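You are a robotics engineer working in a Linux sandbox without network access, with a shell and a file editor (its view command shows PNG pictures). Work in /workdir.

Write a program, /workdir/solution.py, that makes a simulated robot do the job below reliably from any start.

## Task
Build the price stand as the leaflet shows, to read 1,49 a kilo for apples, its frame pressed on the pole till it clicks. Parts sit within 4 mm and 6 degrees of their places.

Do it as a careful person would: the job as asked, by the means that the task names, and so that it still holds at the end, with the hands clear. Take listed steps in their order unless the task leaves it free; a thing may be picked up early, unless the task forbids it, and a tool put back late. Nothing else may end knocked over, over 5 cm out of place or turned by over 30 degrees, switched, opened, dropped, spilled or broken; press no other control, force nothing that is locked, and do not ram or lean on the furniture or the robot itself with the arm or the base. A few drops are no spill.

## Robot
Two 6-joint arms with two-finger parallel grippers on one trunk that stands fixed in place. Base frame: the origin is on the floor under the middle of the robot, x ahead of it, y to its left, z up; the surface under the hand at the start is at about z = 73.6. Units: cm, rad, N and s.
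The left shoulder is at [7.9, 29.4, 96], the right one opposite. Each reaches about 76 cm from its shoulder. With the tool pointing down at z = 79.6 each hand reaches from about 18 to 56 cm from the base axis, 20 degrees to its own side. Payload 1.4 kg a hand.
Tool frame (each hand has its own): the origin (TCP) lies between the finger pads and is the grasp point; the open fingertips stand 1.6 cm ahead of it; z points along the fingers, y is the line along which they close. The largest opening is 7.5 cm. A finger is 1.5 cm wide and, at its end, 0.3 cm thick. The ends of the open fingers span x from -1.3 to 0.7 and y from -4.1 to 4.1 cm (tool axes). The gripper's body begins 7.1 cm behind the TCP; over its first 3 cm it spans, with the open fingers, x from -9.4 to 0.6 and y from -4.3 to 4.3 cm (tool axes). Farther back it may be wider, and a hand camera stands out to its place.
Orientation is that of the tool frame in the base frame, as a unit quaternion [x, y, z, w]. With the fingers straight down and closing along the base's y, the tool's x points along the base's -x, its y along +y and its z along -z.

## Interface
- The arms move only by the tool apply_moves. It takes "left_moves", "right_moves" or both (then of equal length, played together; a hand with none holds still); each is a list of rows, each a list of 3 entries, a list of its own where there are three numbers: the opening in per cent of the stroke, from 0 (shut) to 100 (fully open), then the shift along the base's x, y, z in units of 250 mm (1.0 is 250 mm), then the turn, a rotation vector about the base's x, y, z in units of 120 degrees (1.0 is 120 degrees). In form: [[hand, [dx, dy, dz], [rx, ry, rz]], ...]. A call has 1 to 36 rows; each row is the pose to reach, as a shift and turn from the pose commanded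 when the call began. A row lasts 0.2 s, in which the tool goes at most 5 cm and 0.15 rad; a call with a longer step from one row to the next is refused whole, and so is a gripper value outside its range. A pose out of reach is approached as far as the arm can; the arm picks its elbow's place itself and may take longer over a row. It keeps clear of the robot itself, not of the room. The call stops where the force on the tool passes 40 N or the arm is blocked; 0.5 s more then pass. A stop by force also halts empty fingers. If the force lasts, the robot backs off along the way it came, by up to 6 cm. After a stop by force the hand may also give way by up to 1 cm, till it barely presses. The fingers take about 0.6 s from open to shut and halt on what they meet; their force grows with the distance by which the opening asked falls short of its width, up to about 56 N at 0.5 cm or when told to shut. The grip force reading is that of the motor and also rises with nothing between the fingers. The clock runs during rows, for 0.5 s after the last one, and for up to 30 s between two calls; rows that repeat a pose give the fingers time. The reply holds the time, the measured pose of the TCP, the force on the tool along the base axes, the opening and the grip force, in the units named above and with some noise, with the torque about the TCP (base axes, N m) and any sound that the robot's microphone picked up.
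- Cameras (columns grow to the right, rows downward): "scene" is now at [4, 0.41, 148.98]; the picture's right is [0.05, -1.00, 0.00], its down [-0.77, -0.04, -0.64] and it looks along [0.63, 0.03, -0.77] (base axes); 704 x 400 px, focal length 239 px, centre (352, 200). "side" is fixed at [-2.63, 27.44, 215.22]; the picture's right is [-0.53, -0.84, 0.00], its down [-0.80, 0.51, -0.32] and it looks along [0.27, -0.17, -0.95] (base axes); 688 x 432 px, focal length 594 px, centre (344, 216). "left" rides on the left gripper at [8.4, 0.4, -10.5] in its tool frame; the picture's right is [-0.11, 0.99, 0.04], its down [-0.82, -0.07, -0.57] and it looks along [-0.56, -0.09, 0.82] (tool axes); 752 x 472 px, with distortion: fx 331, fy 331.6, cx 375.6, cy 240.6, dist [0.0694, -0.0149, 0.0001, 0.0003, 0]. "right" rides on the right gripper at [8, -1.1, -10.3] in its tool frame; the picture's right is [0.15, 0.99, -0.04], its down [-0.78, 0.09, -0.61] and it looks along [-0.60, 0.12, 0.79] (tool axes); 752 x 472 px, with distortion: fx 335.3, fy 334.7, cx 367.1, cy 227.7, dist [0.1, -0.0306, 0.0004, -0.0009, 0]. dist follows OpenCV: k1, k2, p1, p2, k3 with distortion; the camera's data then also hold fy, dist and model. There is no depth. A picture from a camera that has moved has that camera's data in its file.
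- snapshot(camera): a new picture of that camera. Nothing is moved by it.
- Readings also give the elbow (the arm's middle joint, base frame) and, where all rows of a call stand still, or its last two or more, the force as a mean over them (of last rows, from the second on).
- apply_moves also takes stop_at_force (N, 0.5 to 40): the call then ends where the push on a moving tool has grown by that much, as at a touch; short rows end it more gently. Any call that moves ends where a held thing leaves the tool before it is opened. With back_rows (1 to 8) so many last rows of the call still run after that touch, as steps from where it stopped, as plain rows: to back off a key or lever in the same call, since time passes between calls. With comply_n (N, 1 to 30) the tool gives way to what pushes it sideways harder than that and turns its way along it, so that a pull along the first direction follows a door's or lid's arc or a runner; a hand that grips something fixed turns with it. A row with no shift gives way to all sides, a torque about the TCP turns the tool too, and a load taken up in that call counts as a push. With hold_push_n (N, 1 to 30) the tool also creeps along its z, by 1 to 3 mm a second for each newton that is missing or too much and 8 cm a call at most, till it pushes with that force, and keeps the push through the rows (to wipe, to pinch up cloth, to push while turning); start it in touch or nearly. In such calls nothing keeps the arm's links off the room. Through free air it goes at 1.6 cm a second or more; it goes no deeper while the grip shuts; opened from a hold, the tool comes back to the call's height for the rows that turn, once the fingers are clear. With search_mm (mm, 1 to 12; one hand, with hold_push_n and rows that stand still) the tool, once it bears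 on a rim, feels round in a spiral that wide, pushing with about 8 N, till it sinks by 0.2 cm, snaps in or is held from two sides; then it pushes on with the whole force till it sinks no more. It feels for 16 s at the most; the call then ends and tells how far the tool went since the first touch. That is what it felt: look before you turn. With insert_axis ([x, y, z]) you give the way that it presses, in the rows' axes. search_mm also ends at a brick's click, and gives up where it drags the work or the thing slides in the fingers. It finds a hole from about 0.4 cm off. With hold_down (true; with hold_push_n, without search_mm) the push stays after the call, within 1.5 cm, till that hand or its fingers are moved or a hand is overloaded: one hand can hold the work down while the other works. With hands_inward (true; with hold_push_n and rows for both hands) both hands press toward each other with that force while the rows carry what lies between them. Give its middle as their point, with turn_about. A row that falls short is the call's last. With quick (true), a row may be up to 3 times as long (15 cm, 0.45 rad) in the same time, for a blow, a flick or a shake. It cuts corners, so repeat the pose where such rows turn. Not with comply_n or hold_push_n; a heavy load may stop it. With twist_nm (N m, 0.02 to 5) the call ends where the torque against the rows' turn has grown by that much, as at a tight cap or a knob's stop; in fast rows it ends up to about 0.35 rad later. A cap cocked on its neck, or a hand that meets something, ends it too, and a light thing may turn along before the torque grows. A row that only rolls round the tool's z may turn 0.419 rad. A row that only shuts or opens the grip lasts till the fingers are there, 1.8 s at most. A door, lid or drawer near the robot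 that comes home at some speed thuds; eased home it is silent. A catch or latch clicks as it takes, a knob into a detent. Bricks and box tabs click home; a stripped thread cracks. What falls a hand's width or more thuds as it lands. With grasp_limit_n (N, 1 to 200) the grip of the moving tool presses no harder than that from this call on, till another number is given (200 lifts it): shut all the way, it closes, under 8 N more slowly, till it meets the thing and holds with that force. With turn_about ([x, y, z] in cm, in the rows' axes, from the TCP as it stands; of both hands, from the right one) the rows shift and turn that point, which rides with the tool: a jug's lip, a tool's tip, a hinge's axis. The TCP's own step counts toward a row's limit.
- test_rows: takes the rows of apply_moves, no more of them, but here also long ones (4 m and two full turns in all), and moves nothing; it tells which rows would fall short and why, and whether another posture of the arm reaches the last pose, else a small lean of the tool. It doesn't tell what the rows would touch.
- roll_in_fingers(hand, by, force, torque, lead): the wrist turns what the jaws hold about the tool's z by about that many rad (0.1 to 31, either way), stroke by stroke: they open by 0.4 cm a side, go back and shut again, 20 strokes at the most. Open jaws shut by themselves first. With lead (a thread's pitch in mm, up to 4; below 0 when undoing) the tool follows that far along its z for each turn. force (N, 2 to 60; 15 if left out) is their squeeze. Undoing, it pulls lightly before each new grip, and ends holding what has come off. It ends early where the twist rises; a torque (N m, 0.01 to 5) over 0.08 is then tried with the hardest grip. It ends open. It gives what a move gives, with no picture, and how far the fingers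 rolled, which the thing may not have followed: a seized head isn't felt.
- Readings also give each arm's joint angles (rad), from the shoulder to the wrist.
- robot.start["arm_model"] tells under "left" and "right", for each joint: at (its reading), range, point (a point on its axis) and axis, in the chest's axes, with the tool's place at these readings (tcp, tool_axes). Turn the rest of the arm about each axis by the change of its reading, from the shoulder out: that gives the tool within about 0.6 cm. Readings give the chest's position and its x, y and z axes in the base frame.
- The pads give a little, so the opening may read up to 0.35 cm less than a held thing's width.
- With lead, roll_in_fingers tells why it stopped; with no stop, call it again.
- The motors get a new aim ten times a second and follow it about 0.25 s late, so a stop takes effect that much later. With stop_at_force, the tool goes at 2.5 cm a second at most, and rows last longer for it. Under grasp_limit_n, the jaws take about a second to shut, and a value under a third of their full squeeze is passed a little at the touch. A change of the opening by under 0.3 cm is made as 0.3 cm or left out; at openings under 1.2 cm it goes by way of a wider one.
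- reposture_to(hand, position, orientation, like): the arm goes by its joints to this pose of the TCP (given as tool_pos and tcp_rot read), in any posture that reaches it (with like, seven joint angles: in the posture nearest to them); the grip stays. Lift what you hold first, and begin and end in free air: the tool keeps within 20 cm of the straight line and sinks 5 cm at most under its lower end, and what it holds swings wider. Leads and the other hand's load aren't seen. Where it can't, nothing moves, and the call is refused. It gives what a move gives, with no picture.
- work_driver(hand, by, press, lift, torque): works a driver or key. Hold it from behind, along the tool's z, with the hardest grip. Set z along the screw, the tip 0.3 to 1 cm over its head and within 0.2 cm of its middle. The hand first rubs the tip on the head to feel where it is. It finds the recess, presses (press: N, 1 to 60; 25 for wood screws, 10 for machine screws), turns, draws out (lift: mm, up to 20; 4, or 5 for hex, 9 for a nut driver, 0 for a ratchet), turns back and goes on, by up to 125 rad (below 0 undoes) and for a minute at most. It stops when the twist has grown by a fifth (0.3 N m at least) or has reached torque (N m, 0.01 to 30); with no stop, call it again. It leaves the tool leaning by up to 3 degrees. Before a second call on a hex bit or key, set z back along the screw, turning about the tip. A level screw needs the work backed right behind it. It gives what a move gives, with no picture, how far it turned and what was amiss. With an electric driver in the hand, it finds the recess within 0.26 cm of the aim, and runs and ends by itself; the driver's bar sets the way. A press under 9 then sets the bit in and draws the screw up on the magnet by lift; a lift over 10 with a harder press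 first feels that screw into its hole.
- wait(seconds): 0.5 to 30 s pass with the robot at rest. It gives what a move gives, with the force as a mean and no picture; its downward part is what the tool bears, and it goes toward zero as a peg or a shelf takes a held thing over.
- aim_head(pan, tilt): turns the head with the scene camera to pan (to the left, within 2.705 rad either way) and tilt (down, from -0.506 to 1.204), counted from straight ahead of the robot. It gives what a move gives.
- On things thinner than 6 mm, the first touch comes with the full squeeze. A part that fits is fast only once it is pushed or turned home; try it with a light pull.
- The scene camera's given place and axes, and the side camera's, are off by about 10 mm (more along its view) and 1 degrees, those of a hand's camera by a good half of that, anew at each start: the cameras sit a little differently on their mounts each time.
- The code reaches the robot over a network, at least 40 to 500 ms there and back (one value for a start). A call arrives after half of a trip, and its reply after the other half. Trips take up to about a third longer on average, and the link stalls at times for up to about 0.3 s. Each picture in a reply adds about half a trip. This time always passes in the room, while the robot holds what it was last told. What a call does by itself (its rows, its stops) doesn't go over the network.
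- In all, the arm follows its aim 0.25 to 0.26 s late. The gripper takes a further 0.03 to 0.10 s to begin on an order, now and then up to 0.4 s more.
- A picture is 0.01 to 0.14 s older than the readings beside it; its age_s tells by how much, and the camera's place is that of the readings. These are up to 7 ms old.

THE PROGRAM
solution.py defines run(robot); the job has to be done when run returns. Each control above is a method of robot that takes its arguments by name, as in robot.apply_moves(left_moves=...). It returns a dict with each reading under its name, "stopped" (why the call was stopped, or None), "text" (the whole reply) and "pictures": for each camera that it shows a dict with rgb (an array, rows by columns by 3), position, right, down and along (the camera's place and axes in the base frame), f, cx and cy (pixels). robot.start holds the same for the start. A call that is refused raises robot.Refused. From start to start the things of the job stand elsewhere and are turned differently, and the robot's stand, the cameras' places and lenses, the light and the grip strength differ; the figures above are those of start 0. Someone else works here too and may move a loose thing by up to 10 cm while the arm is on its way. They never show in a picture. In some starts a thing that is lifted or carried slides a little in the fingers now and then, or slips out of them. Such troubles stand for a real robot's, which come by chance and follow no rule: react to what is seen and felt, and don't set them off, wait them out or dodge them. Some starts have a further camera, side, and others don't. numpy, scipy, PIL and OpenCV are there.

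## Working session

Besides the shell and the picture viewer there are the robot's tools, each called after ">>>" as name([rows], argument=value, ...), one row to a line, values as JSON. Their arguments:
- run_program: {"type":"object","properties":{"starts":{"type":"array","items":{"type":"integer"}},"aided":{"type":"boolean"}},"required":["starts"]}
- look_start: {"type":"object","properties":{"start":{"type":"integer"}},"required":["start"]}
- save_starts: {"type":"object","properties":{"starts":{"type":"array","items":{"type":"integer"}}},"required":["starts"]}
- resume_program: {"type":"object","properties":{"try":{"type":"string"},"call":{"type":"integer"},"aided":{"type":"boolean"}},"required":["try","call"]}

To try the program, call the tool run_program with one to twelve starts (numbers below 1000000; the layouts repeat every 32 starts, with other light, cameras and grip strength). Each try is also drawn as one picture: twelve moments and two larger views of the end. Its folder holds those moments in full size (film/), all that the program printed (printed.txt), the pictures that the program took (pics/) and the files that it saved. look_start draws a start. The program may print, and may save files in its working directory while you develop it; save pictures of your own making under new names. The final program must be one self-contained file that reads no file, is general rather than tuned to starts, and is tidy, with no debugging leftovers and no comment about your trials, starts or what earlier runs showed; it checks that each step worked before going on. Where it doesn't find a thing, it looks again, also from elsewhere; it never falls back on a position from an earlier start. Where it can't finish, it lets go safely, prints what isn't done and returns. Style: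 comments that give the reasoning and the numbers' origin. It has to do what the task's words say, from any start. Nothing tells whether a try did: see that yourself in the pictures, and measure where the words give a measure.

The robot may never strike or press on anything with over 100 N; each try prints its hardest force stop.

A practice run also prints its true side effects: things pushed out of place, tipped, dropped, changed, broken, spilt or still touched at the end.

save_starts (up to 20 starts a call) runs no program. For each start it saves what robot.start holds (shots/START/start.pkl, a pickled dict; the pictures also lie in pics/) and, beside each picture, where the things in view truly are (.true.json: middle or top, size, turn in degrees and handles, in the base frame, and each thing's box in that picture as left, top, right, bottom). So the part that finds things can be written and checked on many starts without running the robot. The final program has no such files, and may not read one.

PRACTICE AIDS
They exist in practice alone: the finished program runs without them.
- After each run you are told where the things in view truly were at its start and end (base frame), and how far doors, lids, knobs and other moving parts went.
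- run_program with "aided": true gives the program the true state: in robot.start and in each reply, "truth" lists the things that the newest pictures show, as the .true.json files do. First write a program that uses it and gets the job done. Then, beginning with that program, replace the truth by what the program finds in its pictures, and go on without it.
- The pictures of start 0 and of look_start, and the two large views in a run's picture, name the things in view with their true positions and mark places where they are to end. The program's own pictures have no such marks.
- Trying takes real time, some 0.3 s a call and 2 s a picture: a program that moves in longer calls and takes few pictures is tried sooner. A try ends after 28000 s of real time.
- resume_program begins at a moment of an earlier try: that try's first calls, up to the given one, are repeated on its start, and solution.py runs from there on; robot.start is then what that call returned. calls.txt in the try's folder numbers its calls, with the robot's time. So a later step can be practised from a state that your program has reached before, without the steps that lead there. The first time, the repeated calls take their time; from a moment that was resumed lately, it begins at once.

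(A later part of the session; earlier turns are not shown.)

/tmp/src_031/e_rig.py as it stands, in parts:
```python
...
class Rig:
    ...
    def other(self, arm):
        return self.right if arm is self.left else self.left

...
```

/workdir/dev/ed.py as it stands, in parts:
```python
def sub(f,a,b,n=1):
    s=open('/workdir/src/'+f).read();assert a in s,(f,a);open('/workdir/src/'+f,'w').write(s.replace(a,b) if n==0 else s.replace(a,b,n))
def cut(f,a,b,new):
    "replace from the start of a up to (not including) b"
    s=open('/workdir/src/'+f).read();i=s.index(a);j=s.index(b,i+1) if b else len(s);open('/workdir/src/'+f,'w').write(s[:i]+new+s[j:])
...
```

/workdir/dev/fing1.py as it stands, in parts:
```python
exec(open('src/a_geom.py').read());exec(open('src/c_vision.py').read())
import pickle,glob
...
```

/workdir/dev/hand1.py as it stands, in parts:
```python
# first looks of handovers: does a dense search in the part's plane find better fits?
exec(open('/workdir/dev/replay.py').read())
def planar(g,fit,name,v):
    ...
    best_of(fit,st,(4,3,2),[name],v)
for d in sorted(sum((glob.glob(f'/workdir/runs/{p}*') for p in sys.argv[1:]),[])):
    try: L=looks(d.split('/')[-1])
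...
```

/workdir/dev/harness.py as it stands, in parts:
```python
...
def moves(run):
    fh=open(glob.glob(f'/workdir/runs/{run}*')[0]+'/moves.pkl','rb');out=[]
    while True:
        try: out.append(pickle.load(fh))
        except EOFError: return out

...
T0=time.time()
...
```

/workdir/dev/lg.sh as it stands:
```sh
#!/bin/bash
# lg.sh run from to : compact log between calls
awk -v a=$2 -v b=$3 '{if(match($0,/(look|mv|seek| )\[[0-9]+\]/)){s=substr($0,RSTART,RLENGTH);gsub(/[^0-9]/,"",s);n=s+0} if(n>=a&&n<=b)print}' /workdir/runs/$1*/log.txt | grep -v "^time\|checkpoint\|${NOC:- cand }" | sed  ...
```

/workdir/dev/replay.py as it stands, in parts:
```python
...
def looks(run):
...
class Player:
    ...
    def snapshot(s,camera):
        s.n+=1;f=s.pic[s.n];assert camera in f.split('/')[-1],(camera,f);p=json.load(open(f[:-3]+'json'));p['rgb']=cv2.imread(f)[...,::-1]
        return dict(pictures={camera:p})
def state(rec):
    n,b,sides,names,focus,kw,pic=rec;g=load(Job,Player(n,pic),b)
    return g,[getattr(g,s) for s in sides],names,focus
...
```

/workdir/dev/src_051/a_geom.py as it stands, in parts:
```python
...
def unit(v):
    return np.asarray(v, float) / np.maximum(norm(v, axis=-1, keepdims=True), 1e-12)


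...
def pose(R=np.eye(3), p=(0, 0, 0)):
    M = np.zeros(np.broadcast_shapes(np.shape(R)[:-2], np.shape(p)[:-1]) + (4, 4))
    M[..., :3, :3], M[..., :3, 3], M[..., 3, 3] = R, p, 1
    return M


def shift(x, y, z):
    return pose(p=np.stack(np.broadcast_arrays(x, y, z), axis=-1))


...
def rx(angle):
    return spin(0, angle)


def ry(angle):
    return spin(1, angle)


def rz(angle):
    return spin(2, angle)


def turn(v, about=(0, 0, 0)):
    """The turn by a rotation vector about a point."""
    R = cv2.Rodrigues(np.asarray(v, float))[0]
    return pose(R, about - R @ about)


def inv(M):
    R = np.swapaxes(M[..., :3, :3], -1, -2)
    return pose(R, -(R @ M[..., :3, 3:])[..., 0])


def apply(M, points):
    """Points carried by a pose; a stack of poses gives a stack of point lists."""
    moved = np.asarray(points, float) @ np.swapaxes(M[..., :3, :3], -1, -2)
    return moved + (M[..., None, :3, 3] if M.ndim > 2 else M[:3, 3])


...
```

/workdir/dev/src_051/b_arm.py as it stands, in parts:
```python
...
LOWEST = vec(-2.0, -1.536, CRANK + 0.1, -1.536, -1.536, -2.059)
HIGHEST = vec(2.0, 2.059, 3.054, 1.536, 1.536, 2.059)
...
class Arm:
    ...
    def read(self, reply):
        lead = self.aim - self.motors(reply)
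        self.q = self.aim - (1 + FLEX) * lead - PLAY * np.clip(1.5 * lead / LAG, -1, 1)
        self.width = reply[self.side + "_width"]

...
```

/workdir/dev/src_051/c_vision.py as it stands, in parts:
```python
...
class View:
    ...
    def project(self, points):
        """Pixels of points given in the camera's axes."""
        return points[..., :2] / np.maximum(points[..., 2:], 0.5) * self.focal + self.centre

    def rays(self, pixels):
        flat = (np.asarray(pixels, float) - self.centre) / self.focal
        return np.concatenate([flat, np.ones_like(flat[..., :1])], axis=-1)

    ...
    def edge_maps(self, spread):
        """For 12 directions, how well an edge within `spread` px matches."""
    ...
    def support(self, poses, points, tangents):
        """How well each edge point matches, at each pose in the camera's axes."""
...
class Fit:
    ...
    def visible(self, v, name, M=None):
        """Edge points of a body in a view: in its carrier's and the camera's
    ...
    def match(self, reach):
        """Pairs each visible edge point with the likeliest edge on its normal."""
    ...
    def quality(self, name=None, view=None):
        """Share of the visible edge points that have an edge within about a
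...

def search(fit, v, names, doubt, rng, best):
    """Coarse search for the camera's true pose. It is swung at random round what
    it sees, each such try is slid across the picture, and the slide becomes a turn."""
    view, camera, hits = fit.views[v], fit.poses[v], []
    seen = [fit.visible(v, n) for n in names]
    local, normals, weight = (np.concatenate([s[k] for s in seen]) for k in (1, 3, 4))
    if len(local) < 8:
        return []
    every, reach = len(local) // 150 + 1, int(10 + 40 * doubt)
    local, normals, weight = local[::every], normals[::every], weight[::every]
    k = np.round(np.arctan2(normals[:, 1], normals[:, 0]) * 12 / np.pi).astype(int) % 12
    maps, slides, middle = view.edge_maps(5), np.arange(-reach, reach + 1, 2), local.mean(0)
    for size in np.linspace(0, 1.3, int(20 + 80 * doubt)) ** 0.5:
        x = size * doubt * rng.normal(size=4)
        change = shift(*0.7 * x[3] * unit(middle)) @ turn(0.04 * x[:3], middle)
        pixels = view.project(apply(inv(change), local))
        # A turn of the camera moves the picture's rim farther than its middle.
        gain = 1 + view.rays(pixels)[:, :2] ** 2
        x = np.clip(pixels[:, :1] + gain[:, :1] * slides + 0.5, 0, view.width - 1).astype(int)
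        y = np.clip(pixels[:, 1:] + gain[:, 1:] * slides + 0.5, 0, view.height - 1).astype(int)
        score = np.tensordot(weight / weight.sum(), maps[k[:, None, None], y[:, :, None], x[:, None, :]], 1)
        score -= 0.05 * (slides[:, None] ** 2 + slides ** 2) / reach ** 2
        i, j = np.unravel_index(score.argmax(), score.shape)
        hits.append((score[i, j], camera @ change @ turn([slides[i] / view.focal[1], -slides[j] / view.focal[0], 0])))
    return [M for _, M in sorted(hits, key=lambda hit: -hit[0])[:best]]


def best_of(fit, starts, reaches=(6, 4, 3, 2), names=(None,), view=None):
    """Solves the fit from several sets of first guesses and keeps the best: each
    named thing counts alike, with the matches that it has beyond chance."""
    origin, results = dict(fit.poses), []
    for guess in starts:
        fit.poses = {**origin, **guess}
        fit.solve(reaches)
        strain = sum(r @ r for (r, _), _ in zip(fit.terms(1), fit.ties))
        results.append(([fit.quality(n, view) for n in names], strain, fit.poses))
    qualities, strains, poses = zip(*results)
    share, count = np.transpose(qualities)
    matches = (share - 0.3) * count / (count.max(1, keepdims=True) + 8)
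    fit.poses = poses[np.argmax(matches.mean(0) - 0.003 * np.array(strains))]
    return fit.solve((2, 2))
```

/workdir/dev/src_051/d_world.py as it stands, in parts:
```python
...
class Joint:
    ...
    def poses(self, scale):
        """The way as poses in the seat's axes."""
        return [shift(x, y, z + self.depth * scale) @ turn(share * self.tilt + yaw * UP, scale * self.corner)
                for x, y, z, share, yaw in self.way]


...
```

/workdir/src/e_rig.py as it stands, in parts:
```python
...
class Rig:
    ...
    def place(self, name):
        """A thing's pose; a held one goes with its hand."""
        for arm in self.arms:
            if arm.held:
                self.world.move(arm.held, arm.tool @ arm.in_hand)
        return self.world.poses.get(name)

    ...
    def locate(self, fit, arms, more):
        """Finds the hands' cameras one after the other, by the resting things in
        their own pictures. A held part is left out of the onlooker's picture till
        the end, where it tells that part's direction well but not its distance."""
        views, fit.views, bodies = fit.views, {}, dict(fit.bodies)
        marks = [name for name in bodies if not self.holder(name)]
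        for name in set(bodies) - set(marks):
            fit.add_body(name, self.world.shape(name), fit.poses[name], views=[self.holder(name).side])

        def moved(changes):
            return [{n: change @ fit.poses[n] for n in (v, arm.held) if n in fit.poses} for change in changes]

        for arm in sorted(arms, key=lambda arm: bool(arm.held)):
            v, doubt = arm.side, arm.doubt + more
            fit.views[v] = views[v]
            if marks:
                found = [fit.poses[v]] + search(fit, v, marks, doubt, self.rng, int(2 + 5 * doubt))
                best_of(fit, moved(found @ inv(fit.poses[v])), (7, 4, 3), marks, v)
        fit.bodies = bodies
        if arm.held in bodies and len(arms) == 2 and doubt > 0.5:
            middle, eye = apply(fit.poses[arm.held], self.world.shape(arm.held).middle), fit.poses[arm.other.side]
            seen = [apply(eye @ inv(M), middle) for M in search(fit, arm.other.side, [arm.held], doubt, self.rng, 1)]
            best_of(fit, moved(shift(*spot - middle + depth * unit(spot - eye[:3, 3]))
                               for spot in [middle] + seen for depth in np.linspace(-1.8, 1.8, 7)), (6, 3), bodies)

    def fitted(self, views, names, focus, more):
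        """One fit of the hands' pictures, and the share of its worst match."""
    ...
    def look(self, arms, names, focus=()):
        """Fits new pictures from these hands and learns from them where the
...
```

```bash
cd /workdir && cat > dev/hand2.py <<'E'
exec(open('/workdir/dev/replay.py').read())
_search=search
def searchA(fit,v,names,doubt,rng,best): return _search(fit,v,names,doubt,rng,best)
def searchB(fit,v,names,doubt,rng,best): return sum((_search(fit,v,names,doubt,rng,best) for _ in range(4)),[])
def searchC(fit,v,names,doubt,rng,best):
    view,camera=fit.views[v],fit.poses[v]
    hits=_search(fit,v,names,doubt,rng,40)
    if not hits: return []
    P,T,W=[],[],[]
    for n in names:
        _,local,_,_,w,i=fit.visible(v,n);P.append(local);W.append(w);T.append(fit.bodies[n][0].tangents[i]@(inv(camera)@fit.place(n))[:3,:3].T)
    P,T,W=map(np.concatenate,(P,T,W));e=len(P)//150+1;P,T,W=P[::e],T[::e],W[::e];mid=P.mean(0)
    Ms=inv(np.array(hits))@camera
    for s in (1,0.8,0.6,0.4,0.3):
        x=s*rng.normal(size=(len(Ms),150,6))*rng.uniform(0,1,(len(Ms),150,1))*np.r_[0.15,0.15,0.4,0.02,0.02,0.02];x[:,0]=0
        tr=Ms[:,None]@shift(*mid)@pose(Rotation.from_rotvec(x[...,3:].reshape(-1,3)).as_matrix().reshape(len(Ms),-1,3,3),x[...,:3])@shift(*-mid)
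        sc=view.support(tr,P,T)@W/W.sum();Ms=tr[np.arange(len(Ms)),sc.argmax(1)]
    return [camera@inv(M) for M in Ms[np.argsort(-sc.max(1))[:best]]]
for c in sys.argv[2:]:
    r,n=c.split(':');L=looks(r.replace('/','_start'));rec=L[int(n)]
    g,arms,names,focus=state(rec)
    views={a.side:a.snapshot() for a in arms};a=arms[0];name=names[0];T0=inv(g.place(name))@a.tool
    rel=lambda fit:(inv(fit.poses[name])@fit.poses[a.side]@inv(a.mount)-T0)[:3,3]
    for k in sys.argv[1]:
        search=globals()['search'+k];out=[];t=time.time()
        for more in (0,0,0,0.8,0.8,0.8):
            s,fit=g.fitted(views,names,focus,more);out+=['%.2f'%fit.quality(name,a.side)[0],np.round(rel(fit),1)]
        print(c,k,*out,'%.1fs'%((time.time()-t)/6),flush=True)
E
(OMP_NUM_THREADS=1 python3 dev/hand2.py ABC 051/486:86 044/390:81 044/394:78 049/470:88 > /tmp/a.txt &  OMP_NUM_THREADS=1 python3 dev/hand2.py ABC 049/474:101 049/474:113 049/474:125 051/500:87 > /tmp/b.txt; wait); cat /tmp/a.txt /tmp/b.txt | sed -E 's/ +/ /g; s/\[ /[/g; s/ \]/]/g'
```

```text
051/486:86 A 0.44 [0.6 -1. -0.1] 0.44 [0.6 -1. -0.1] 0.49 [-0.1 -1. -0.3] 0.48 [-0.4 -1.3 -1.] 0.48 [-0.4 -1.3 -1.] 0.41 [0.3 -1.1 0.5] 0.8s
051/486:86 B 0.46 [0.4 -1. -0.3] 0.41 [0.3 -1.1 0.5] 0.41 [0.3 -1.1 0.5] 0.46 [0.4 -1. -0.3] 0.47 [0.4 -1. -0.4] 0.44 [0.6 -1. -0.1] 2.3s
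051/486:86 C 0.52 [0.5 -0.9 -0.7] 0.52 [0.5 -0.9 -0.7] 0.60 [-0.2 -0.9 -0.8] 0.52 [0.5 -0.9 -0.7] 0.60 [-0.2 -0.9 -0.8] 0.41 [0.3 -1.1 0.5] 1.2s
044/390:81 A 0.46 [0.3 -0.5 0.6] 0.46 [-0.1 -0.7 0.2] 0.49 [-0.1 -1.2 -0.5] 0.46 [-0.1 -0.7 0.2] 0.61 [-0.2 -0.8 -0.5] 0.46 [-0.1 -0.7 0.2] 0.8s
044/390:81 B 0.46 [0.3 -0.7 0.4] 0.46 [-0.1 -0.7 0.2] 0.46 [-0.1 -0.7 0.2] 0.49 [0.1 -1.3 -0.1] 0.50 [0.1 -1.3 -0.1] 0.49 [-0.1 -1.2 -0.5] 2.4s
044/390:81 C 0.46 [0.3 -0.7 0.4] 0.46 [0.3 -0.7 0.4] 0.46 [0.3 -0.7 0.4] 0.48 [-0.3 -0.5 -0.5] 0.46 [0.3 -0.7 0.4] 0.46 [0.3 -0.7 0.4] 1.2s
044/394:78 A 0.47 [0.5 -0.4 -0.4] 0.77 [-0.3 1. 0.6] 0.77 [-0.3 1. 0.6] 0.48 [0.5 -0.4 -0.5] 0.78 [-0.3 1. 0.6] 0.77 [-0.3 1. 0.6] 0.6s
044/394:78 B 0.77 [-0.3 1. 0.6] 0.77 [-0.3 1. 0.6] 0.77 [-0.3 1. 0.6] 0.77 [-0.3 1. 0.6] 0.77 [-0.3 1. 0.6] 0.77 [-0.3 1. 0.6] 1.8s
044/394:78 C 0.77 [-0.3 1. 0.6] 0.77 [-0.3 1. 0.6] 0.77 [-0.3 1. 0.6] 0.77 [-0.3 1. 0.6] 0.77 [-0.3 1. 0.6] 0.77 [-0.3 1. 0.6] 0.9s
049/470:88 A 0.61 [-0.9 -0. 0.1] 0.51 [-0.3 0. -0.3] 0.51 [-0.3 0. -0.3] 0.51 [-0.3 0. -0.3] 0.61 [-0.9 -0. 0.1] 0.61 [-0.9 -0. 0.1] 0.8s
049/470:88 B 0.51 [-0.3 0. -0.3] 0.51 [-0.3 0. -0.3] 0.61 [-0.9 -0. 0.1] 0.61 [-0.9 -0. 0.1] 0.51 [-0.3 0. -0.3] 0.61 [-0.9 -0. 0.1] 2.4s
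049/470:88 C 0.61 [-0.9 -0. 0.1] 0.61 [-0.9 -0. 0.1] 0.51 [-0.3 0. -0.3] 0.61 [-0.9 -0. 0.1] 0.51 [-0.3 0. -0.3] 0.51 [-0.3 0. -0.3] 1.1s
049/474:101 A 0.39 [0.7 0. -1.] 0.69 [0.7 0.1 -1.] 0.43 [1.6 0.1 0.1] 0.69 [0.7 0.1 -1.] 0.44 [1.6 0.1 0.1] 0.44 [0.3 -0.2 -1.2] 0.8s
049/474:101 B 0.51 [1.3 0.2 -0.5] 0.69 [0.7 0.1 -1.] 0.44 [1.9 0.1 -0.1] 0.69 [0.7 0.1 -1.] 0.46 [1.4 0.1 -0.1] 0.44 [1.5 0.1 0.1] 2.3s
049/474:101 C 0.48 [1. -0. -0.5] 0.69 [0.7 0.1 -1.] 0.48 [0.5 -0.1 -1.2] 0.40 [0.7 -0.1 -1.] 0.43 [0.3 -0.2 -1.4] 0.60 [0.5 0.1 -0.8] 1.2s
049/474:113 A 0.45 [1.2 0.8 -0.2] 0.47 [1.6 0.8 -0.2] 0.41 [1. 0.7 -0.3] 0.45 [1.8 0.8 0.4] 0.35 [0.9 0.4 -0.5] 0.36 [1. 0.5 -0.4] 0.8s
049/474:113 B 0.33 [1.2 0.5 -0.2] 0.34 [1.6 0.6 -0.1] 0.32 [0.9 0.4 -0.6] 0.35 [1.2 0.4 -0.3] 0.46 [1.8 0.8 0.4] 0.40 [1. 0.7 -0.3] 2.1s
049/474:113 C 0.35 [0.9 0.4 -0.6] 0.44 [1.7 0.7 -0.1] 0.37 [1. 0.5 -0.4] 0.51 [0.8 0.7 -1.1] 0.46 [0.8 0.5 -1.1] 0.37 [1. 0.5 -0.4] 1.0s
049/474:125 A 0.67 [1.2 -0. -1.] 0.68 [1.2 -0. -1.] 0.67 [1.1 -0.1 -1.1] 0.68 [1.2 -0. -1.] 0.40 [1.2 -0.2 -1.1] 0.60 [1.3 0. -0.8] 0.7s
049/474:125 B 0.67 [1.1 -0.1 -1.1] 0.67 [1.1 -0.1 -1.1] 0.67 [1.2 -0. -1.] 0.44 [1.2 -0.2 -1.] 0.65 [1.2 -0. -0.9] 0.67 [1.1 -0.1 -1.1] 2.3s
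049/474:125 C 0.34 [1.2 -0.2 -1.1] 0.38 [1.8 -0.5 -0.] 0.67 [1.1 -0.1 -1.1] 0.69 [1.1 -0.1 -1.1] 0.60 [1.3 0. -0.8] 0.67 [1.1 -0.1 -1.1] 1.2s
051/500:87 A 0.61 [-0.5 -0.5 -1.] 0.59 [-0.5 -0.6 -0.6] 0.60 [-0.5 -0.6 -0.9] 0.61 [-0.5 -0.6 -1.] 0.62 [-0.5 -0.8 -0.5] 0.56 [-0.9 -0.8 -0.4] 0.8s
051/500:87 B 0.62 [-0.5 -0.8 -0.5] 0.62 [-0.5 -0.8 -0.5] 0.62 [-0.5 -0.8 -0.5] 0.62 [-0.5 -0.8 -0.5] 0.62 [-0.5 -0.8 -0.5] 0.61 [-0.5 -0.5 -1.] 2.2s
051/500:87 C 0.60 [-0.6 -0.8 -0.5] 0.61 [-0.5 -0.5 -1.] 0.60 [-0.5 -0.6 -1.] 0.56 [-1. -0.8 -0.3] 0.56 [-1. -0.8 -0.4] 0.50 [-1.6 -1. 1.6] 1.2s
```

```bash
cd /workdir && cat > /tmp/e.py <<'E'
exec(open('/workdir/dev/ed.py').read())
sub('e_rig.py','''            seen = [apply(eye @ inv(M), middle) for M in search(fit, arm.other.side, [arm.held], doubt, self.rng, 1)]
            best_of(fit, moved(shift(*spot - middle + depth * unit(spot - eye[:3, 3]))
                               for spot in [middle] + seen for depth in np.linspace(-1.8, 1.8, 7)), (6, 3), bodies)
''','''            changes = [eye @ inv(M) for M in search(fit, arm.other.side, [arm.held], doubt, self.rng, 1 if marks else 16)]
            changes += [shift(*spot - middle + depth * unit(spot - eye[:3, 3])) for depth in np.linspace(-1.8, 1.8, 7)
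                        for spot in [middle] + [apply(change, middle) for change in changes[:1]]]
            best_of(fit, moved(changes), (6, 3), bodies)
''')
E
python3 /tmp/e.py; (OMP_NUM_THREADS=1 python3 dev/hand2.py AC 051/486:86 044/390:81 044/394:78 049/470:88 > /tmp/a.txt &  OMP_NUM_THREADS=1 python3 dev/hand2.py AC 049/474:101 049/474:113 049/474:125 051/500:87 > /tmp/b.txt; wait); cat /tmp/a.txt /tmp/b.txt | sed -E 's/ +/ /g; s/\[ /[/g; s/ \]/]/g'
```

```text
051/486:86 A 0.44 [0.6 -1. -0.1] 0.54 [-0.2 -0.6 -0.8] 0.44 [0.4 -1.1 0.2] 0.48 [-0.4 -1.3 -1.] 0.48 [-0.4 -1.3 -1.] 0.51 [1.2 -0.5 1.5] 1.1s
051/486:86 C 0.60 [-0.2 -0.9 -0.8] 0.55 [-0.2 -1. -0.4] 0.59 [-0.2 -0.9 -0.8] 0.60 [-0.2 -0.9 -0.8] 0.59 [-0.2 -0.9 -0.8] 0.59 [-0.2 -0.9 -0.8] 1.4s
044/390:81 A 0.46 [0.4 -0.5 0.7] 0.46 [-0.1 -0.7 0.2] 0.46 [0.3 -0.5 0.6] 0.46 [-0.1 -0.7 0.2] 0.61 [-0.2 -0.8 -0.5] 0.46 [-0.1 -0.7 0.2] 1.1s
044/390:81 C 0.46 [0.3 -0.7 0.4] 0.46 [0.3 -0.7 0.3] 0.45 [0.9 -0.6 1.4] 0.45 [0.9 -0.6 1.4] 0.46 [-0. -0.7 1.6] 0.46 [0.3 -0.7 0.4] 1.5s
044/394:78 A 0.77 [-0.3 1. 0.6] 0.77 [-0.3 1. 0.6] 0.77 [-0.3 1. 0.6] 0.77 [-0.3 1. 0.6] 0.77 [-0.3 1. 0.6] 0.77 [-0.3 1. 0.6] 0.9s
044/394:78 C 0.77 [-0.3 1. 0.6] 0.77 [-0.3 1. 0.6] 0.77 [-0.3 1. 0.6] 0.77 [-0.3 1. 0.6] 0.77 [-0.3 1. 0.6] 0.77 [-0.3 1. 0.6] 1.1s
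049/470:88 A 0.61 [-0.9 -0. 0.1] 0.61 [-0.9 -0. 0.1] 0.61 [-0.9 -0. 0.1] 0.61 [-0.9 -0. 0.1] 0.61 [-0.9 -0. 0.1] 0.61 [-0.9 -0. 0.1] 1.0s
049/470:88 C 0.61 [-0.9 -0. 0.1] 0.61 [-0.9 -0. 0.1] 0.61 [-0.9 -0. 0.1] 0.61 [-0.9 -0. 0.1] 0.61 [-0.9 -0. 0.1] 0.61 [-0.9 -0. 0.1] 1.3s
049/474:101 A 0.69 [0.7 0.1 -1.] 0.69 [0.7 0.1 -1.] 0.69 [0.7 0.1 -1.] 0.69 [0.7 0.1 -1.] 0.69 [0.7 0.1 -1.] 0.69 [0.7 0.1 -1.] 1.1s
049/474:101 C 0.69 [0.7 0.1 -1.] 0.69 [0.7 0.1 -1.] 0.69 [0.7 0.1 -1.] 0.69 [0.7 0.1 -1.] 0.69 [0.7 0.1 -1.] 0.69 [0.7 0.1 -1.] 1.4s
049/474:113 A 0.57 [0.6 0.7 -1.] 0.62 [0.6 0.8 -0.7] 0.50 [1. 0.9 1.4] 0.57 [0.6 0.7 -1.] 0.51 [0.1 0.3 -1.1] 0.57 [0.6 0.7 -1.] 1.0s
049/474:113 C 0.62 [0.6 0.8 -0.7] 0.62 [0.6 0.8 -0.7] 0.62 [0.6 0.8 -0.7] 0.62 [0.6 0.8 -0.7] 0.62 [0.6 0.8 -0.7] 0.62 [0.6 0.8 -0.7] 1.3s
049/474:125 A 0.67 [1.2 -0. -1.] 0.68 [1.2 -0. -1.] 0.66 [1.1 -0.1 -1.1] 0.67 [1.1 -0.1 -1.1] 0.67 [1.1 -0.1 -1.1] 0.67 [1.2 -0. -1.] 1.0s
049/474:125 C 0.67 [1.1 -0.1 -1.1] 0.67 [1.1 -0.1 -1.1] 0.67 [1.1 -0.1 -1.1] 0.67 [1.1 -0.1 -1.1] 0.67 [1.1 -0.1 -1.1] 0.67 [1.1 -0.1 -1.1] 1.4s
051/500:87 A 0.61 [-0.5 -0.8 -0.5] 0.58 [-0.4 -0.6 -0.6] 0.61 [-0.5 -0.8 -0.5] 0.61 [-0.5 -0.6 -1.] 0.62 [-0.5 -0.8 -0.5] 0.61 [-0.5 -0.6 -1.] 1.0s
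051/500:87 C 0.61 [-0.5 -0.5 -1.] 0.61 [-0.5 -0.6 -1.] 0.62 [-0.5 -0.8 -0.5] 0.61 [-0.5 -0.6 -1.] 0.61 [-0.5 -0.8 -0.5] 0.61 [-0.5 -0.8 -0.5] 1.4s
```

```bash
cd /workdir && cat > /tmp/e.py <<'E'
exec(open('/workdir/dev/ed.py').read())
cut('c_vision.py','def search(fit','def best_of','''def search(fit, v, names, doubt, rng, best):
    """Coarse search for the camera's true pose. It is swung at random round what
    it sees, each such try is slid across the picture, and the slide becomes a turn.
    The better tries are then jiggled, ever less, into their best match."""
    view, camera, hits = fit.views[v], fit.poses[v], []
    seen = [fit.visible(v, n) for n in names]
    local, normals, weight = (np.concatenate([s[k] for s in seen]) for k in (1, 3, 4))
    tangents = np.vstack([fit.bodies[n][0].tangents[s[5]] @ (inv(fit.place(n)) @ camera)[:3, :3] for n, s in zip(names, seen)])
    if len(local) < 8:
        return []
    every, reach = len(local) // 150 + 1, int(10 + 40 * doubt)
    local, normals, tangents, weight = local[::every], normals[::every], tangents[::every], weight[::every]
    k = np.round(np.arctan2(normals[:, 1], normals[:, 0]) * 12 / np.pi).astype(int) % 12
    maps, slides, middle = view.edge_maps(5), np.arange(-reach, reach + 1, 2), local.mean(0)
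    penalty = 0.05 * (slides[:, None] ** 2 + slides ** 2) / reach ** 2
    for size in np.linspace(0, 1.3, int(20 + 80 * doubt)) ** 0.5:
        x = size * doubt * rng.normal(size=4)
        change = turn(0.04 * x[:3], middle) @ shift(*0.7 * x[3] * unit(middle))
        pixels = view.project(apply(change, local))
        # A turn of the camera moves the picture's rim farther than its middle.
        gain = 1 + view.rays(pixels)[:, :2] ** 2
        x = np.clip(pixels[:, :1] + gain[:, :1] * slides + 0.5, 0, view.width - 1).astype(int)
        y = np.clip(pixels[:, 1:] + gain[:, 1:] * slides + 0.5, 0, view.height - 1).astype(int)
        score = np.tensordot(weight / weight.sum(), maps[k[:, None, None], y[:, :, None], x[:, None, :]], 1) - penalty
        i, j = np.unravel_index(score.argmax(), score.shape)
        hits.append((score[i, j], penalty[i, j], turn([-slides[i] / view.focal[1], slides[j] / view.focal[0], 0]) @ change))
    _, penalties, changes = map(np.array, zip(*sorted(hits, key=lambda hit: -hit[0])[:8 + 2 * best]))
    for size in (1, 0.8, 0.6, 0.4, 0.3):
        x = rng.normal(size=(len(changes), 150, 6)) * np.linspace(0, size, 150)[:, None] * (0.15, 0.15, 0.4, 0.02, 0.02, 0.02)
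        tries = changes[:, None] @ pose(p=middle + x[..., :3]) @ rx(x[..., 3]) @ ry(x[..., 4]) @ rz(x[..., 5]) @ shift(*-middle)
        scores = view.support(tries, local, tangents) @ weight / weight.sum()
        changes = tries[range(len(tries)), scores.argmax(1)]
    return list(camera @ inv(changes[np.argsort(penalties - scores.max(1))[:best]]))


''')
E
python3 /tmp/e.py; grep -n "^def best_of" src/c_vision.py; cat dev/ed.py; cat > dev/reg.py <<'E'
# reg.py SRC part/of runs... : shares of a sample of doubtful looks with the code in SRC
import sys
t=open('/workdir/dev/replay.py').read().replace('/workdir/src/',sys.argv[1]+'/');exec(t)
k=0;part,of=map(int,sys.argv[2].split('/'))
for d in sorted(sum((glob.glob(f'/workdir/runs/{p}*') for p in sys.argv[3:]),[])):
    try: L=looks(d.split('/')[-1])
    except Exception as e: continue
    for n,rec in L.items():
        g,arms,names,focus=state(rec)
        if max(a.doubt for a in arms)<0.7 and n%4: continue
        k+=1
        if k%of!=part: continue
        t=time.time()
        try: s=g.look(arms,names,focus)
        except Trouble: s=max(g.shares)
        print(d[-12:],n,'%.2f %.2f %.1f'%(s,g.shares[0],time.time()-t),*np.round((inv(g.last.poses[arms[0].side])@g.last.poses[(focus or names)[-1]])[:3,3],2),flush=True)
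E
(OMP_NUM_THREADS=1 timeout 560 python3 dev/reg.py dev/src_051 0/4 051_ > /tmp/a.txt &  OMP_NUM_THREADS=1 timeout 560 python3 dev/reg.py src 0/4 051_ > /tmp/b.txt; wait); cat > dev/regc.py <<'E'
import numpy as np
A,B=({tuple(l.split()[:2]):np.array(l.split()[2:],float) for l in open(f'/tmp/{x}.txt') if 'start' in l} for x in 'ab')
K=[k for k in A if k in B];print(len(K),np.mean([A[k][:3] for k in K],0),np.mean([B[k][:3] for k in K],0))
for k in K:
    if abs(A[k][0]-B[k][0])>0.04 or np.abs(A[k][3:]-B[k][3:]).max()>0.25: print(k,A[k],B[k])
E
python3 dev/regc.py
```

```text
363:def best_of(fit, starts, reaches=(6, 4, 3, 2), names=(None,), view=None):
def sub(f,a,b,n=1):
    s=open('/workdir/src/'+f).read();assert a in s,(f,a);open('/workdir/src/'+f,'w').write(s.replace(a,b) if n==0 else s.replace(a,b,n))
def cut(f,a,b,new):
    "replace from the start of a up to (not including) b"
    s=open('/workdir/src/'+f).read();i=s.index(a);j=s.index(b,i+1) if b else len(s);open('/workdir/src/'+f,'w').write(s[:i]+new+s[j:])
def app(f,t): open('/workdir/src/'+f,'a').write(t)
102 [0.70382353 0.70362745 1.58921569] [0.70382353 0.70303922 1.86372549]
('051_start488', '81') [ 0.72  0.72  0.9  -0.81 -6.94 23.08] [ 0.78  0.78  1.3  -0.76 -6.95 22.41]
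('051_start494', '48') [ 0.77  0.77  1.7  -1.48 -8.06 21.29] [ 0.72  0.72  2.1  -1.48 -8.06 21.29]
('051_start510', '410') [ 0.77  0.77  0.6  -2.   -9.16 29.67] [ 0.71  0.71  0.8  -2.05 -8.95 29.98]
```

```bash
cd /workdir && (OMP_NUM_THREADS=1 timeout 500 python3 dev/reg.py dev/src_051 1/2 049_ > /tmp/a.txt &  OMP_NUM_THREADS=1 timeout 500 python3 dev/reg.py src 1/2 049_ > /tmp/b.txt; wait); python3 dev/regc.py; python3 dev/hand2.py A 051/486:86 044/390:81 | sed -E 's/ +/ /g; s/\[ /[/g; s/ \]/]/g'
```

```text
236 [0.65088983 0.64860169 1.28601695] [0.65389831 0.64889831 1.58008475]
('049_start459', '88') [ 0.71  0.71  0.8   1.29 -6.66 21.64] [ 0.66  0.66  1.2   1.3  -6.79 21.65]
('049_start462', '68') [ 0.58  0.58  1.3  -4.67 -1.2  25.71] [ 0.71  0.55  1.5   4.03 -1.92 26.4 ]
('049_start462', '76') [ 0.54  0.54  0.6  -5.42 -3.6  23.44] [ 0.57  0.57  0.8  -5.93 -4.09 25.28]
('049_start462', '94') [ 0.35  0.35  1.6  -0.12 -5.59 21.24] [ 0.36  0.33  2.5  -2.45 -5.97 21.36]
('049_start462', '104') [ 0.35  0.33  1.7   0.2  -5.98 22.18] [ 0.34  0.32  2.8   0.15 -5.96 22.83]
('049_start462', '114') [ 0.31  0.31  1.6  -0.37 -5.84 22.11] [ 0.36  0.36  2.7   0.49 -5.6  21.1 ]
('049_start462', '124') [ 0.23  0.23  1.5   2.08 -5.04 23.2 ] [ 0.26  0.26  2.3   1.96 -5.19 22.03]
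('049_start462', '145') [ 0.36  0.3   1.6  -0.17 -5.75 23.32] [ 0.36  0.36  2.4  -0.45 -4.3  22.11]
('049_start466', '273') [  0.74   0.74   3.2   -0.54 -20.21  22.37] [  0.68   0.68   3.4   -0.81 -20.02  22.47]
('049_start466', '284') [  0.7    0.7    2.6   -0.31 -14.17  17.83] [  0.7    0.7    2.9   -0.65 -14.14  17.87]
('049_start470', '299') [  0.63   0.61   1.3   -0.19 -12.1   22.38] [  0.61   0.61   1.5   -0.14 -11.73  22.31]
('049_start471', '51') [ 0.18  0.18  1.2  -5.82 -7.66 15.86] [  0.43   0.18   1.4  -10.24  -3.96  18.33]
('049_start471', '356') [ 0.63  0.55  0.6  -0.1   2.15 11.75] [ 0.61  0.55  0.9  -0.09  1.96 12.05]
('049_start472', '126') [ 0.66  0.61  2.8   2.82 -6.63 20.06] [ 0.61  0.61  3.    2.74 -6.64 20.07]
('049_start474', '101') [ 0.44  0.39  1.7  -1.48 -5.07 21.75] [ 0.69  0.69  1.4  -1.66 -4.99 20.58]
('049_start474', '113') [ 0.45  0.45  1.6  -1.16 -4.26 22.2 ] [ 0.62  0.62  1.3  -1.19 -4.22 21.6 ]
('049_start477', '291') [  0.66   0.66   3.3   -0.82 -20.2   22.95] [  0.62   0.62   3.6   -0.82 -20.2   22.92]
('049_start479', '284') [  0.04   0.03   1.4   -2.61 -15.    19.79] [ 3.000e-02  2.000e-02  1.800e+00 -2.370e+00 -1.468e+01  2.006e+01]
('049_start479', '296') [  0.     0.     1.1   -7.88 -67.97  20.34] [  0.     0.     1.3   -8.41 -67.76  20.93]
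('049_start479', '311') [  0.     0.     1.     2.26 -54.71 -14.87] [  0.     0.     1.3    2.69 -54.82 -14.36]
('049_start479', '318') [ 1.000e-02  1.000e-02  9.000e-01  1.868e+01 -5.303e+01 -1.196e+01] [  0.     0.     1.3   18.18 -52.96 -13.  ]
('049_start479', '329') [  0.     0.     1.1  -49.65 -43.08  19.66] [  0.     0.     1.5  -49.75 -43.18  18.99]
('049_start479', '333') [ 1.000e-02  1.000e-02  1.100e+00  2.939e+01 -6.108e+01  2.958e+01] [ 1.000e-02  1.000e-02  1.500e+00  2.937e+01 -6.092e+01  2.994e+01]
('049_start479', '348') [  0.     0.     1.    -7.5  -67.94  20.24] [  0.     0.     1.3   -8.07 -67.8   20.6 ]
('049_start479', '355') [  0.     0.     1.2  -50.74 -42.21  18.41] [  0.     0.     1.5  -49.81 -42.86  19.19]
051/486:86 A 0.60 [-0.2 -0.9 -0.8] 0.59 [-0.2 -0.9 -0.8] 0.60 [-0.2 -0.9 -0.8] 0.60 [-0.2 -0.9 -0.8] 0.60 [-0.2 -0.9 -0.8] 0.60 [-0.2 -0.9 -0.8] 1.3s
044/390:81 A 0.46 [0.3 -0.7 0.4] 0.45 [0.5 -0.5 1.1] 0.47 [-0.2 -0.5 -0.4] 0.62 [-0.2 -0.8 -0.5] 0.46 [-0.1 -0.7 0.2] 0.46 [-0.1 -0.7 0.3] 1.4s
```

```bash
cd /workdir && dev/lg.sh 051_start510 33 135 150 | grep -v "seek" | cut -c1-150 | head -90
```

```text
 mv[33] r travel 26.4 miss [0.0 0.1 -0.0] F [-1.2, 3.5, -1.7]
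 mv[34] l travel 44.3 miss [-0.3 0.1 -0.3] F [-0.6, 0.1, 2.4]
 look[35] l S[0.6] board:0.6 card:0.7 pole:0.8 dl[0.1 0.1 0.5 -0.5 0.5 1.3] d_pole[0.0 -0.2 0.0 -1.4 0.1 -1.4]
 mv[36] l trace 2.1 miss [-0.0 0.0 -0.2] F [-2.6, -0.3, 2.0]
 look[37] l S[0.7] board:0.8 card:0.8 pole:0.8 dl[-0.0 -0.0 0.0 0.2 0.1 -0.0] d_pole[-0.0 -0.0 -0.0 -0.7 0.1 -0.3]
 mv[38] l trace 3.5 miss [0.2 -0.1 0.2] F [-3.6, -0.1, 0.6]
 look[39] l S[0.8] board:0.8 card:0.9 pole:0.9 dl[0.0 0.0 0.0 0.0 0.1 -0.0] d_pole[0. 0.0 0. 0.5 0.0 0.0]
 mv[40] l settle 0.4 miss [0.1 -0.0 0.0] F [-1.7, -0.9, 0.0] w4.09
 mv[41] l grip 0.0 miss [-0.0 0.0 -0.0] F [-1.4, 1.2, 1.2] w1.36
 mv[43] l trace 3.5 miss [-0.0 -0.0 -0.4] F [0.5, -0.7, -2.7]
 look[44] l S[0.8] pole:0.9 board:0.7 card:0.8 dl[0.0 0. 0.0 -0.0 -0.1 -0.0] d_pole[-0.0 0.2 -0.0 2.1 0.4 -0.1]
 mv[45] l travel 64.5 miss [-0.1 -0.1 -0.3] F [0.9, -1.6, 0.2]
 mv[46] r travel 16.1 miss [-0.0 0.0 -0.3] F [0.3, 0.4, 0.8]
 look[48] l+r S[0.7] foot:0.90/0.8 pole:0.66/0.8 dl[1.6 0.0 0.3 -1.0 1.3 1.9] dr[0.0 0.0 0.1 -1.5 -0. 0.1] d_pole[-0.2 -0.7 -1.5 -1.6 2. -0.2] d_foot[
off [-0.1 -1.2 3.8 -1.4 1.6 -0.5]
 mv[49] l trace 1.3 miss [-0.1 0.2 -0.7] F [-1.5, 3.5, -0.5]
 look[51] l+r S[0.7] foot:0.90/0.8 pole:0.72/0.8 dl[-0.3 -0.0 -0.1 0.2 -0.4 -0.3] dr[0.0 -0. 0.0 -0.0 0.0 -0.] d_pole[0.1 0.1 0.3 0.6 -0.3 0.1] d_foot
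off [0.0 -0.1 2.7 0.1 0.1 -0.2]
 mv[52] l settle 0.3 miss [0.0 -0.0 0.] F [0.1, -1.9, 0.0] w1.36
 [55] apply_moves: NOTE ['stopped in row 36 (left hand): the arm was blocked; the commanded pose is now the measured one']
Trouble with the pole: the left arm was stopped (stopped in row 36 (left hand): the arm was blocked; the commanded pose is now the measured one)
===== pole
 mv[59] r travel 16.5 miss [-0.1 -0.0 -0.1] F [-0.7, 0.2, -1.2]
 mv[60] l trace 4.9 miss [-0.4 1.3 -5.1] F [-0.7, 1.5, -2.7]
 [62] apply_moves: NOTE ['stopped in row 17 (left hand): the arm was blocked; the commanded pose is now the measured one']
 [65] apply_moves: NOTE ['left hand out of reach, approached as far as the arm can: row 2 (row 2: joint 3, 4 at its end (1 is at the shoulder); short 
 [70] apply_moves: NOTE ['left hand out of reach, approached as far as the arm can: row 8 (row 8: joint 3 at its end (1 is at the shoulder); short by 
Trouble with the pole: the left arm was stopped (out of reach)
===== pole
 [74] apply_moves: NOTE ['left hand out of reach, approached as far as the arm can: row 4 (row 4: joint 3, 4 at its end (1 is at the shoulder); short 
 [77] apply_moves: NOTE ['left hand out of reach, approached as far as the arm can: row 3 (row 3: joint 3, 4 at its end (1 is at the shoulder); short 
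 [82] apply_moves: NOTE ['left hand out of reach, approached as far as the arm can: row 6 (row 6: joint 3, 4 at its end (1 is at the shoulder); short 
Trouble with the pole: the left arm was stopped (out of reach)
===== pole
 [86] apply_moves: NOTE ['left hand out of reach, approached as far as the arm can: row 4 (row 4: joint 3, 4 at its end (1 is at the shoulder); short 
 [89] apply_moves: NOTE ['left hand out of reach, approached as far as the arm can: row 3 (row 3: joint 3, 4 at its end (1 is at the shoulder); short 
 [94] apply_moves: NOTE ['left hand out of reach, approached as far as the arm can: row 8 (row 8: joint 3 at its end (1 is at the shoulder); short by 
Trouble with the pole: the left arm was stopped (out of reach)
===== pole
 [98] apply_moves: NOTE ['left hand out of reach, approached as far as the arm can: row 4 (row 4: joint 3 at its end (1 is at the shoulder); short by 
 [101] apply_moves: NOTE ['left hand out of reach, approached as far as the arm can: row 4 (row 4: joint 3 at its end (1 is at the shoulder); short by
 [106] apply_moves: NOTE ['stopped in row 35 (left hand): the arm was blocked; the commanded pose is now the measured one']
Trouble with the pole: the left arm was stopped (stopped in row 35 (left hand): the arm was blocked; the commanded pose is now the measured one)
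===== pole
 [110] apply_moves: NOTE ['stopped in row 36 (left hand): the arm was blocked; the commanded pose is now the measured one']
 [113] apply_moves: NOTE ['left hand out of reach, approached as far as the arm can: row 3 (row 3: joint 3, 4 at its end (1 is at the shoulder); short
 [118] apply_moves: NOTE ['left hand out of reach, approached as far as the arm can: row 7 (row 7: joint 3, 4 at its end (1 is at the shoulder); short
Trouble with the pole: the left arm was stopped (out of reach)
===== pole
 [122] apply_moves: NOTE ['left hand out of reach, approached as far as the arm can: row 2 (row 2: joint 3, 4 at its end (1 is at the shoulder); short
 mv[125] l travel 22.2 miss [-0.0 -0.0 -0.3] F [2.2, 1.9, 1.3]
 mv[128] l travel 62.6 miss [0.0 0.0 -0.2] F [-0.3, 0.7, 1.9]
 look[129] l S[0.7] pole:0.8 dl[-0. -0. 0. 0. -0. -0.] d_pole[0.0 0.1 -0.0 1.4 -0.3 0.2]
 mv[130] r travel 40.2 miss [0. -0.0 0.0] F [-0.4, -0.6, 1.1]
 look[132] r+l S[0.8] pole:0.98/0.8 dr[0.2 -0.0 -0.3 0.1 0.1 -0.0] dl[0.3 0.0 0. 0.0 0.5 0.0] d_pole[-0.0 -0.2 -0.3 -0.4 0.0 0.0]
 mv[133] r trace 3.2 miss [-0.0 -0.0 0.0] F [0.3, -1.1, 1.6]
 look[135] r+l S[0.8] pole:0.97/0.8 dr[-0.1 0.0 0.0 0.0 -0.1 0.] dl[-0.0 -0. -0.0 0.0 -0.0 0.] d_pole[0. 0.0 0.0 0. 0. -0.0]
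```

```bash
cd /workdir && awk '/mv\[45\]/,/mv\[125\]/' runs/051_start510/log.txt | grep -v "look\[\|^time\|checkp" | cut -c1-420 | head -24; sed -n 52,72p runs/051_start510/calls.txt | cut -c1-200; cat > /tmp/t.py <<'E'
exec(open('/workdir/dev/replay.py').read())
for m in moves('051_start510'):
    if 43<=m[0]<=128 and m[1]=='left': print(m[0],'from',m[2],'to',m[3][-1],'got',m[4],'aim',m[5])
print(LOWEST,HIGHEST)
E
python3 /tmp/t.py; ls runs/051_start510 | grep -v "^k" | head -30; ls runs/051_start510/pics | sed -n 30,60p | tr '\n' ' '
```

```text
   mv[45] l travel 64.5 miss [-0.17 -0.11 -0.39] q [ -2   4   7 -11   3   2] F [0.9, -1.6, 0.2]
   mv[46] r travel 16.1 miss [-0.05  0.04 -0.3 ] q [  0  10   2  -4   1 -11] F [0.3, 0.4, 0.8]
off [-0.1  -1.22  3.82 -1.47  1.66 -0.52]
   mv[49] l trace 1.3 miss [-0.15  0.26 -0.76] q [ -1 -35  92 -47   2   7] F [-1.5, 3.5, -0.5]
off [ 0.02 -0.18  2.71  0.13  0.12 -0.25]
   mv[52] l settle 0.3 miss [ 0.09 -0.01  0.  ] q [  1   9 -19  11  -1  -5] F [0.1, -1.9, 0.0] w1.36
   [55] apply_moves: NOTE ['stopped in row 36 (left hand): the arm was blocked; the commanded pose is now the measured one']
Trouble with the pole: the left arm was stopped (stopped in row 36 (left hand): the arm was blocked; the commanded pose is now the measured one)
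===== pole
   mv[59] r travel 16.5 miss [-0.13 -0.04 -0.19] q [-3  1  6 -2  2 -2] F [-0.7, 0.2, -1.2]
   mv[60] l trace 4.9 miss [-0.41  1.3  -5.13] q [-1 15 95  6 -3 -1] F [-0.7, 1.5, -2.7]
   [62] apply_moves: NOTE ['stopped in row 17 (left hand): the arm was blocked; the commanded pose is now the measured one']
   [65] apply_moves: NOTE ['left hand out of reach, approached as far as the arm can: row 2 (row 2: joint 3, 4 at its end (1 is at the shoulder); short by 0.7 cm and 0.0 rad)']
    cand foot [ 33.31 -34.45  74.68] yaw -44 up 1.00 col 0.97 edge 0.93
    cand foot [ 33.3  -34.43  74.68] yaw -44 up 1.00 col 0.97 edge 0.93
    cand foot [ 33.29 -34.45  74.67] yaw -44 up 1.00 col 0.97 edge 0.93
    cand foot [ 33.31 -34.46  74.66] yaw -44 up 1.00 col 0.97 edge 0.93
    cand foot [ 33.29 -34.42  74.68] yaw -44 up 1.00 col 0.97 edge 0.93
    cand foot [ 33.3  -34.44  74.66] yaw -44 up 1.00 col 0.97 edge 0.93
    cand foot [ 33.28 -34.43  74.67] yaw -44 up 1.00 col 0.97 edge 0.93
 seek[69] foot scene True 0.4s table
    cand board [56.12 35.81 74.64] yaw -83 up 1.00 col 0.87 edge 0.72
    cand board [56.17 35.81 74.63] yaw -83 up 1.00 col 0.87 edge 0.71
    cand board [56.2  35.84 74.62] yaw -83 up 1.00 col 0.86 edge 0.71
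52 135.3 s apply_moves
53 143.2 s apply_moves
54 151.1 s apply_moves
55 159.4 s apply_moves
56 160.4 s reposture_to
57 161.2 s reposture_to
58 162.0 s apply_moves
59 165.4 s apply_moves
60 168.4 s apply_moves
61 176.5 s apply_moves
62 181.1 s apply_moves
63 182.2 s reposture_to
64 182.9 s reposture_to
65 184.0 s apply_moves
66 185.0 s reposture_to
67 185.8 s reposture_to
68 186.9 s aim_head
69 187.0 s snapshot
70 192.5 s apply_moves
71 193.6 s reposture_to
72 194.4 s reposture_to
43 from [-0.22  0.63  2.   -0.49 -0.39 -0.28] to [-0.22  0.54  1.98 -0.38 -0.39 -0.28] got [-0.22  0.54  1.98 -0.37 -0.39 -0.28] aim [-0.21  0.5   1.96 -0.35 -0.4  -0.27]
45 from [-0.22  0.54  1.98 -0.37 -0.39 -0.28] to [-1.27  1.31  0.43  0.42 -0.41 -0.31] got [-1.28  1.31  0.44  0.41 -0.41 -0.31] aim [-1.29  1.34  0.41  0.45 -0.39 -0.33]
49 from [-1.28  1.31  0.44  0.41 -0.41 -0.31] to [-1.27  1.37  0.36  0.39 -0.4  -0.32] got [-1.27  1.34  0.45  0.35 -0.4  -0.31] aim [-1.25  1.41  0.34  0.36 -0.38 -0.34]
52 from [-1.27  1.34  0.45  0.35 -0.4  -0.31] to [-1.27  1.34  0.44  0.35 -0.4  -0.31] got [-1.27  1.35  0.42  0.36 -0.4  -0.32] aim [-1.26  1.36  0.42  0.36 -0.43 -0.32]
60 from [-1.27  1.39  0.38  0.33 -0.42 -0.32] to [-1.27  1.36  0.24  0.49 -0.42 -0.32] got [-1.27  1.37  0.33  0.5  -0.42 -0.32] aim [-1.27  1.32  0.34  0.52 -0.42 -0.32]
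125 from [0.6  0.79 0.32 1.44 0.05 0.19] to [0.85 0.   1.6  1.2  0.   0.  ] got [ 0.85  0.    1.61  1.2  -0.    0.  ] aim [ 0.86 -0.02  1.62  1.17 -0.02 -0.02]
128 from [ 0.85  0.    1.61  1.2  -0.    0.  ] to [-0.79  0.09  2.23 -0.72  0.41  0.76] got [-0.79  0.09  2.23 -0.7   0.41  0.76] aim [-0.8   0.11  2.25 -0.74  0.43  0.78]
[-2.   -1.54  0.34 -1.54 -1.54 -2.06] [2.   2.06 3.05 1.54 1.54 2.06]
calls.txt
film
film.png
log.txt
looks.pkl
moves.pkl
pics
printed.txt
solution.py
state_before_card.pkl
state_before_check.pkl
state_before_foot.pkl
state_before_four.pkl
state_before_frame.pkl
state_before_kilo.pkl
state_before_nine.pkl
state_before_one.pkl
state_before_pole.pkl
state_before_survey.pkl
state_card.pkl
state_end.pkl
state_four.pkl
state_frame.pkl
state_kilo.pkl
state_nine.pkl
state_one.pkl
state_pole.pkl
041_right.png 046_left.json 046_left.png 048_left.json 048_left.png 051_left.json 051_left.png 057_left.json 057_left.png 061_left.json 061_left.png 062_right.json 062_right.png 065_left.json 065_left.png 066_right.json 066_right.png 089_scene.json 089_scene.png 102_scene.json 102_scene.png 115_scene.json 115_scene.png 128_scene.json 128_scene.png 142_scene.json 142_scene.png 153_scene.json 153_scene.png 155_left.json 155_left.png 
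```

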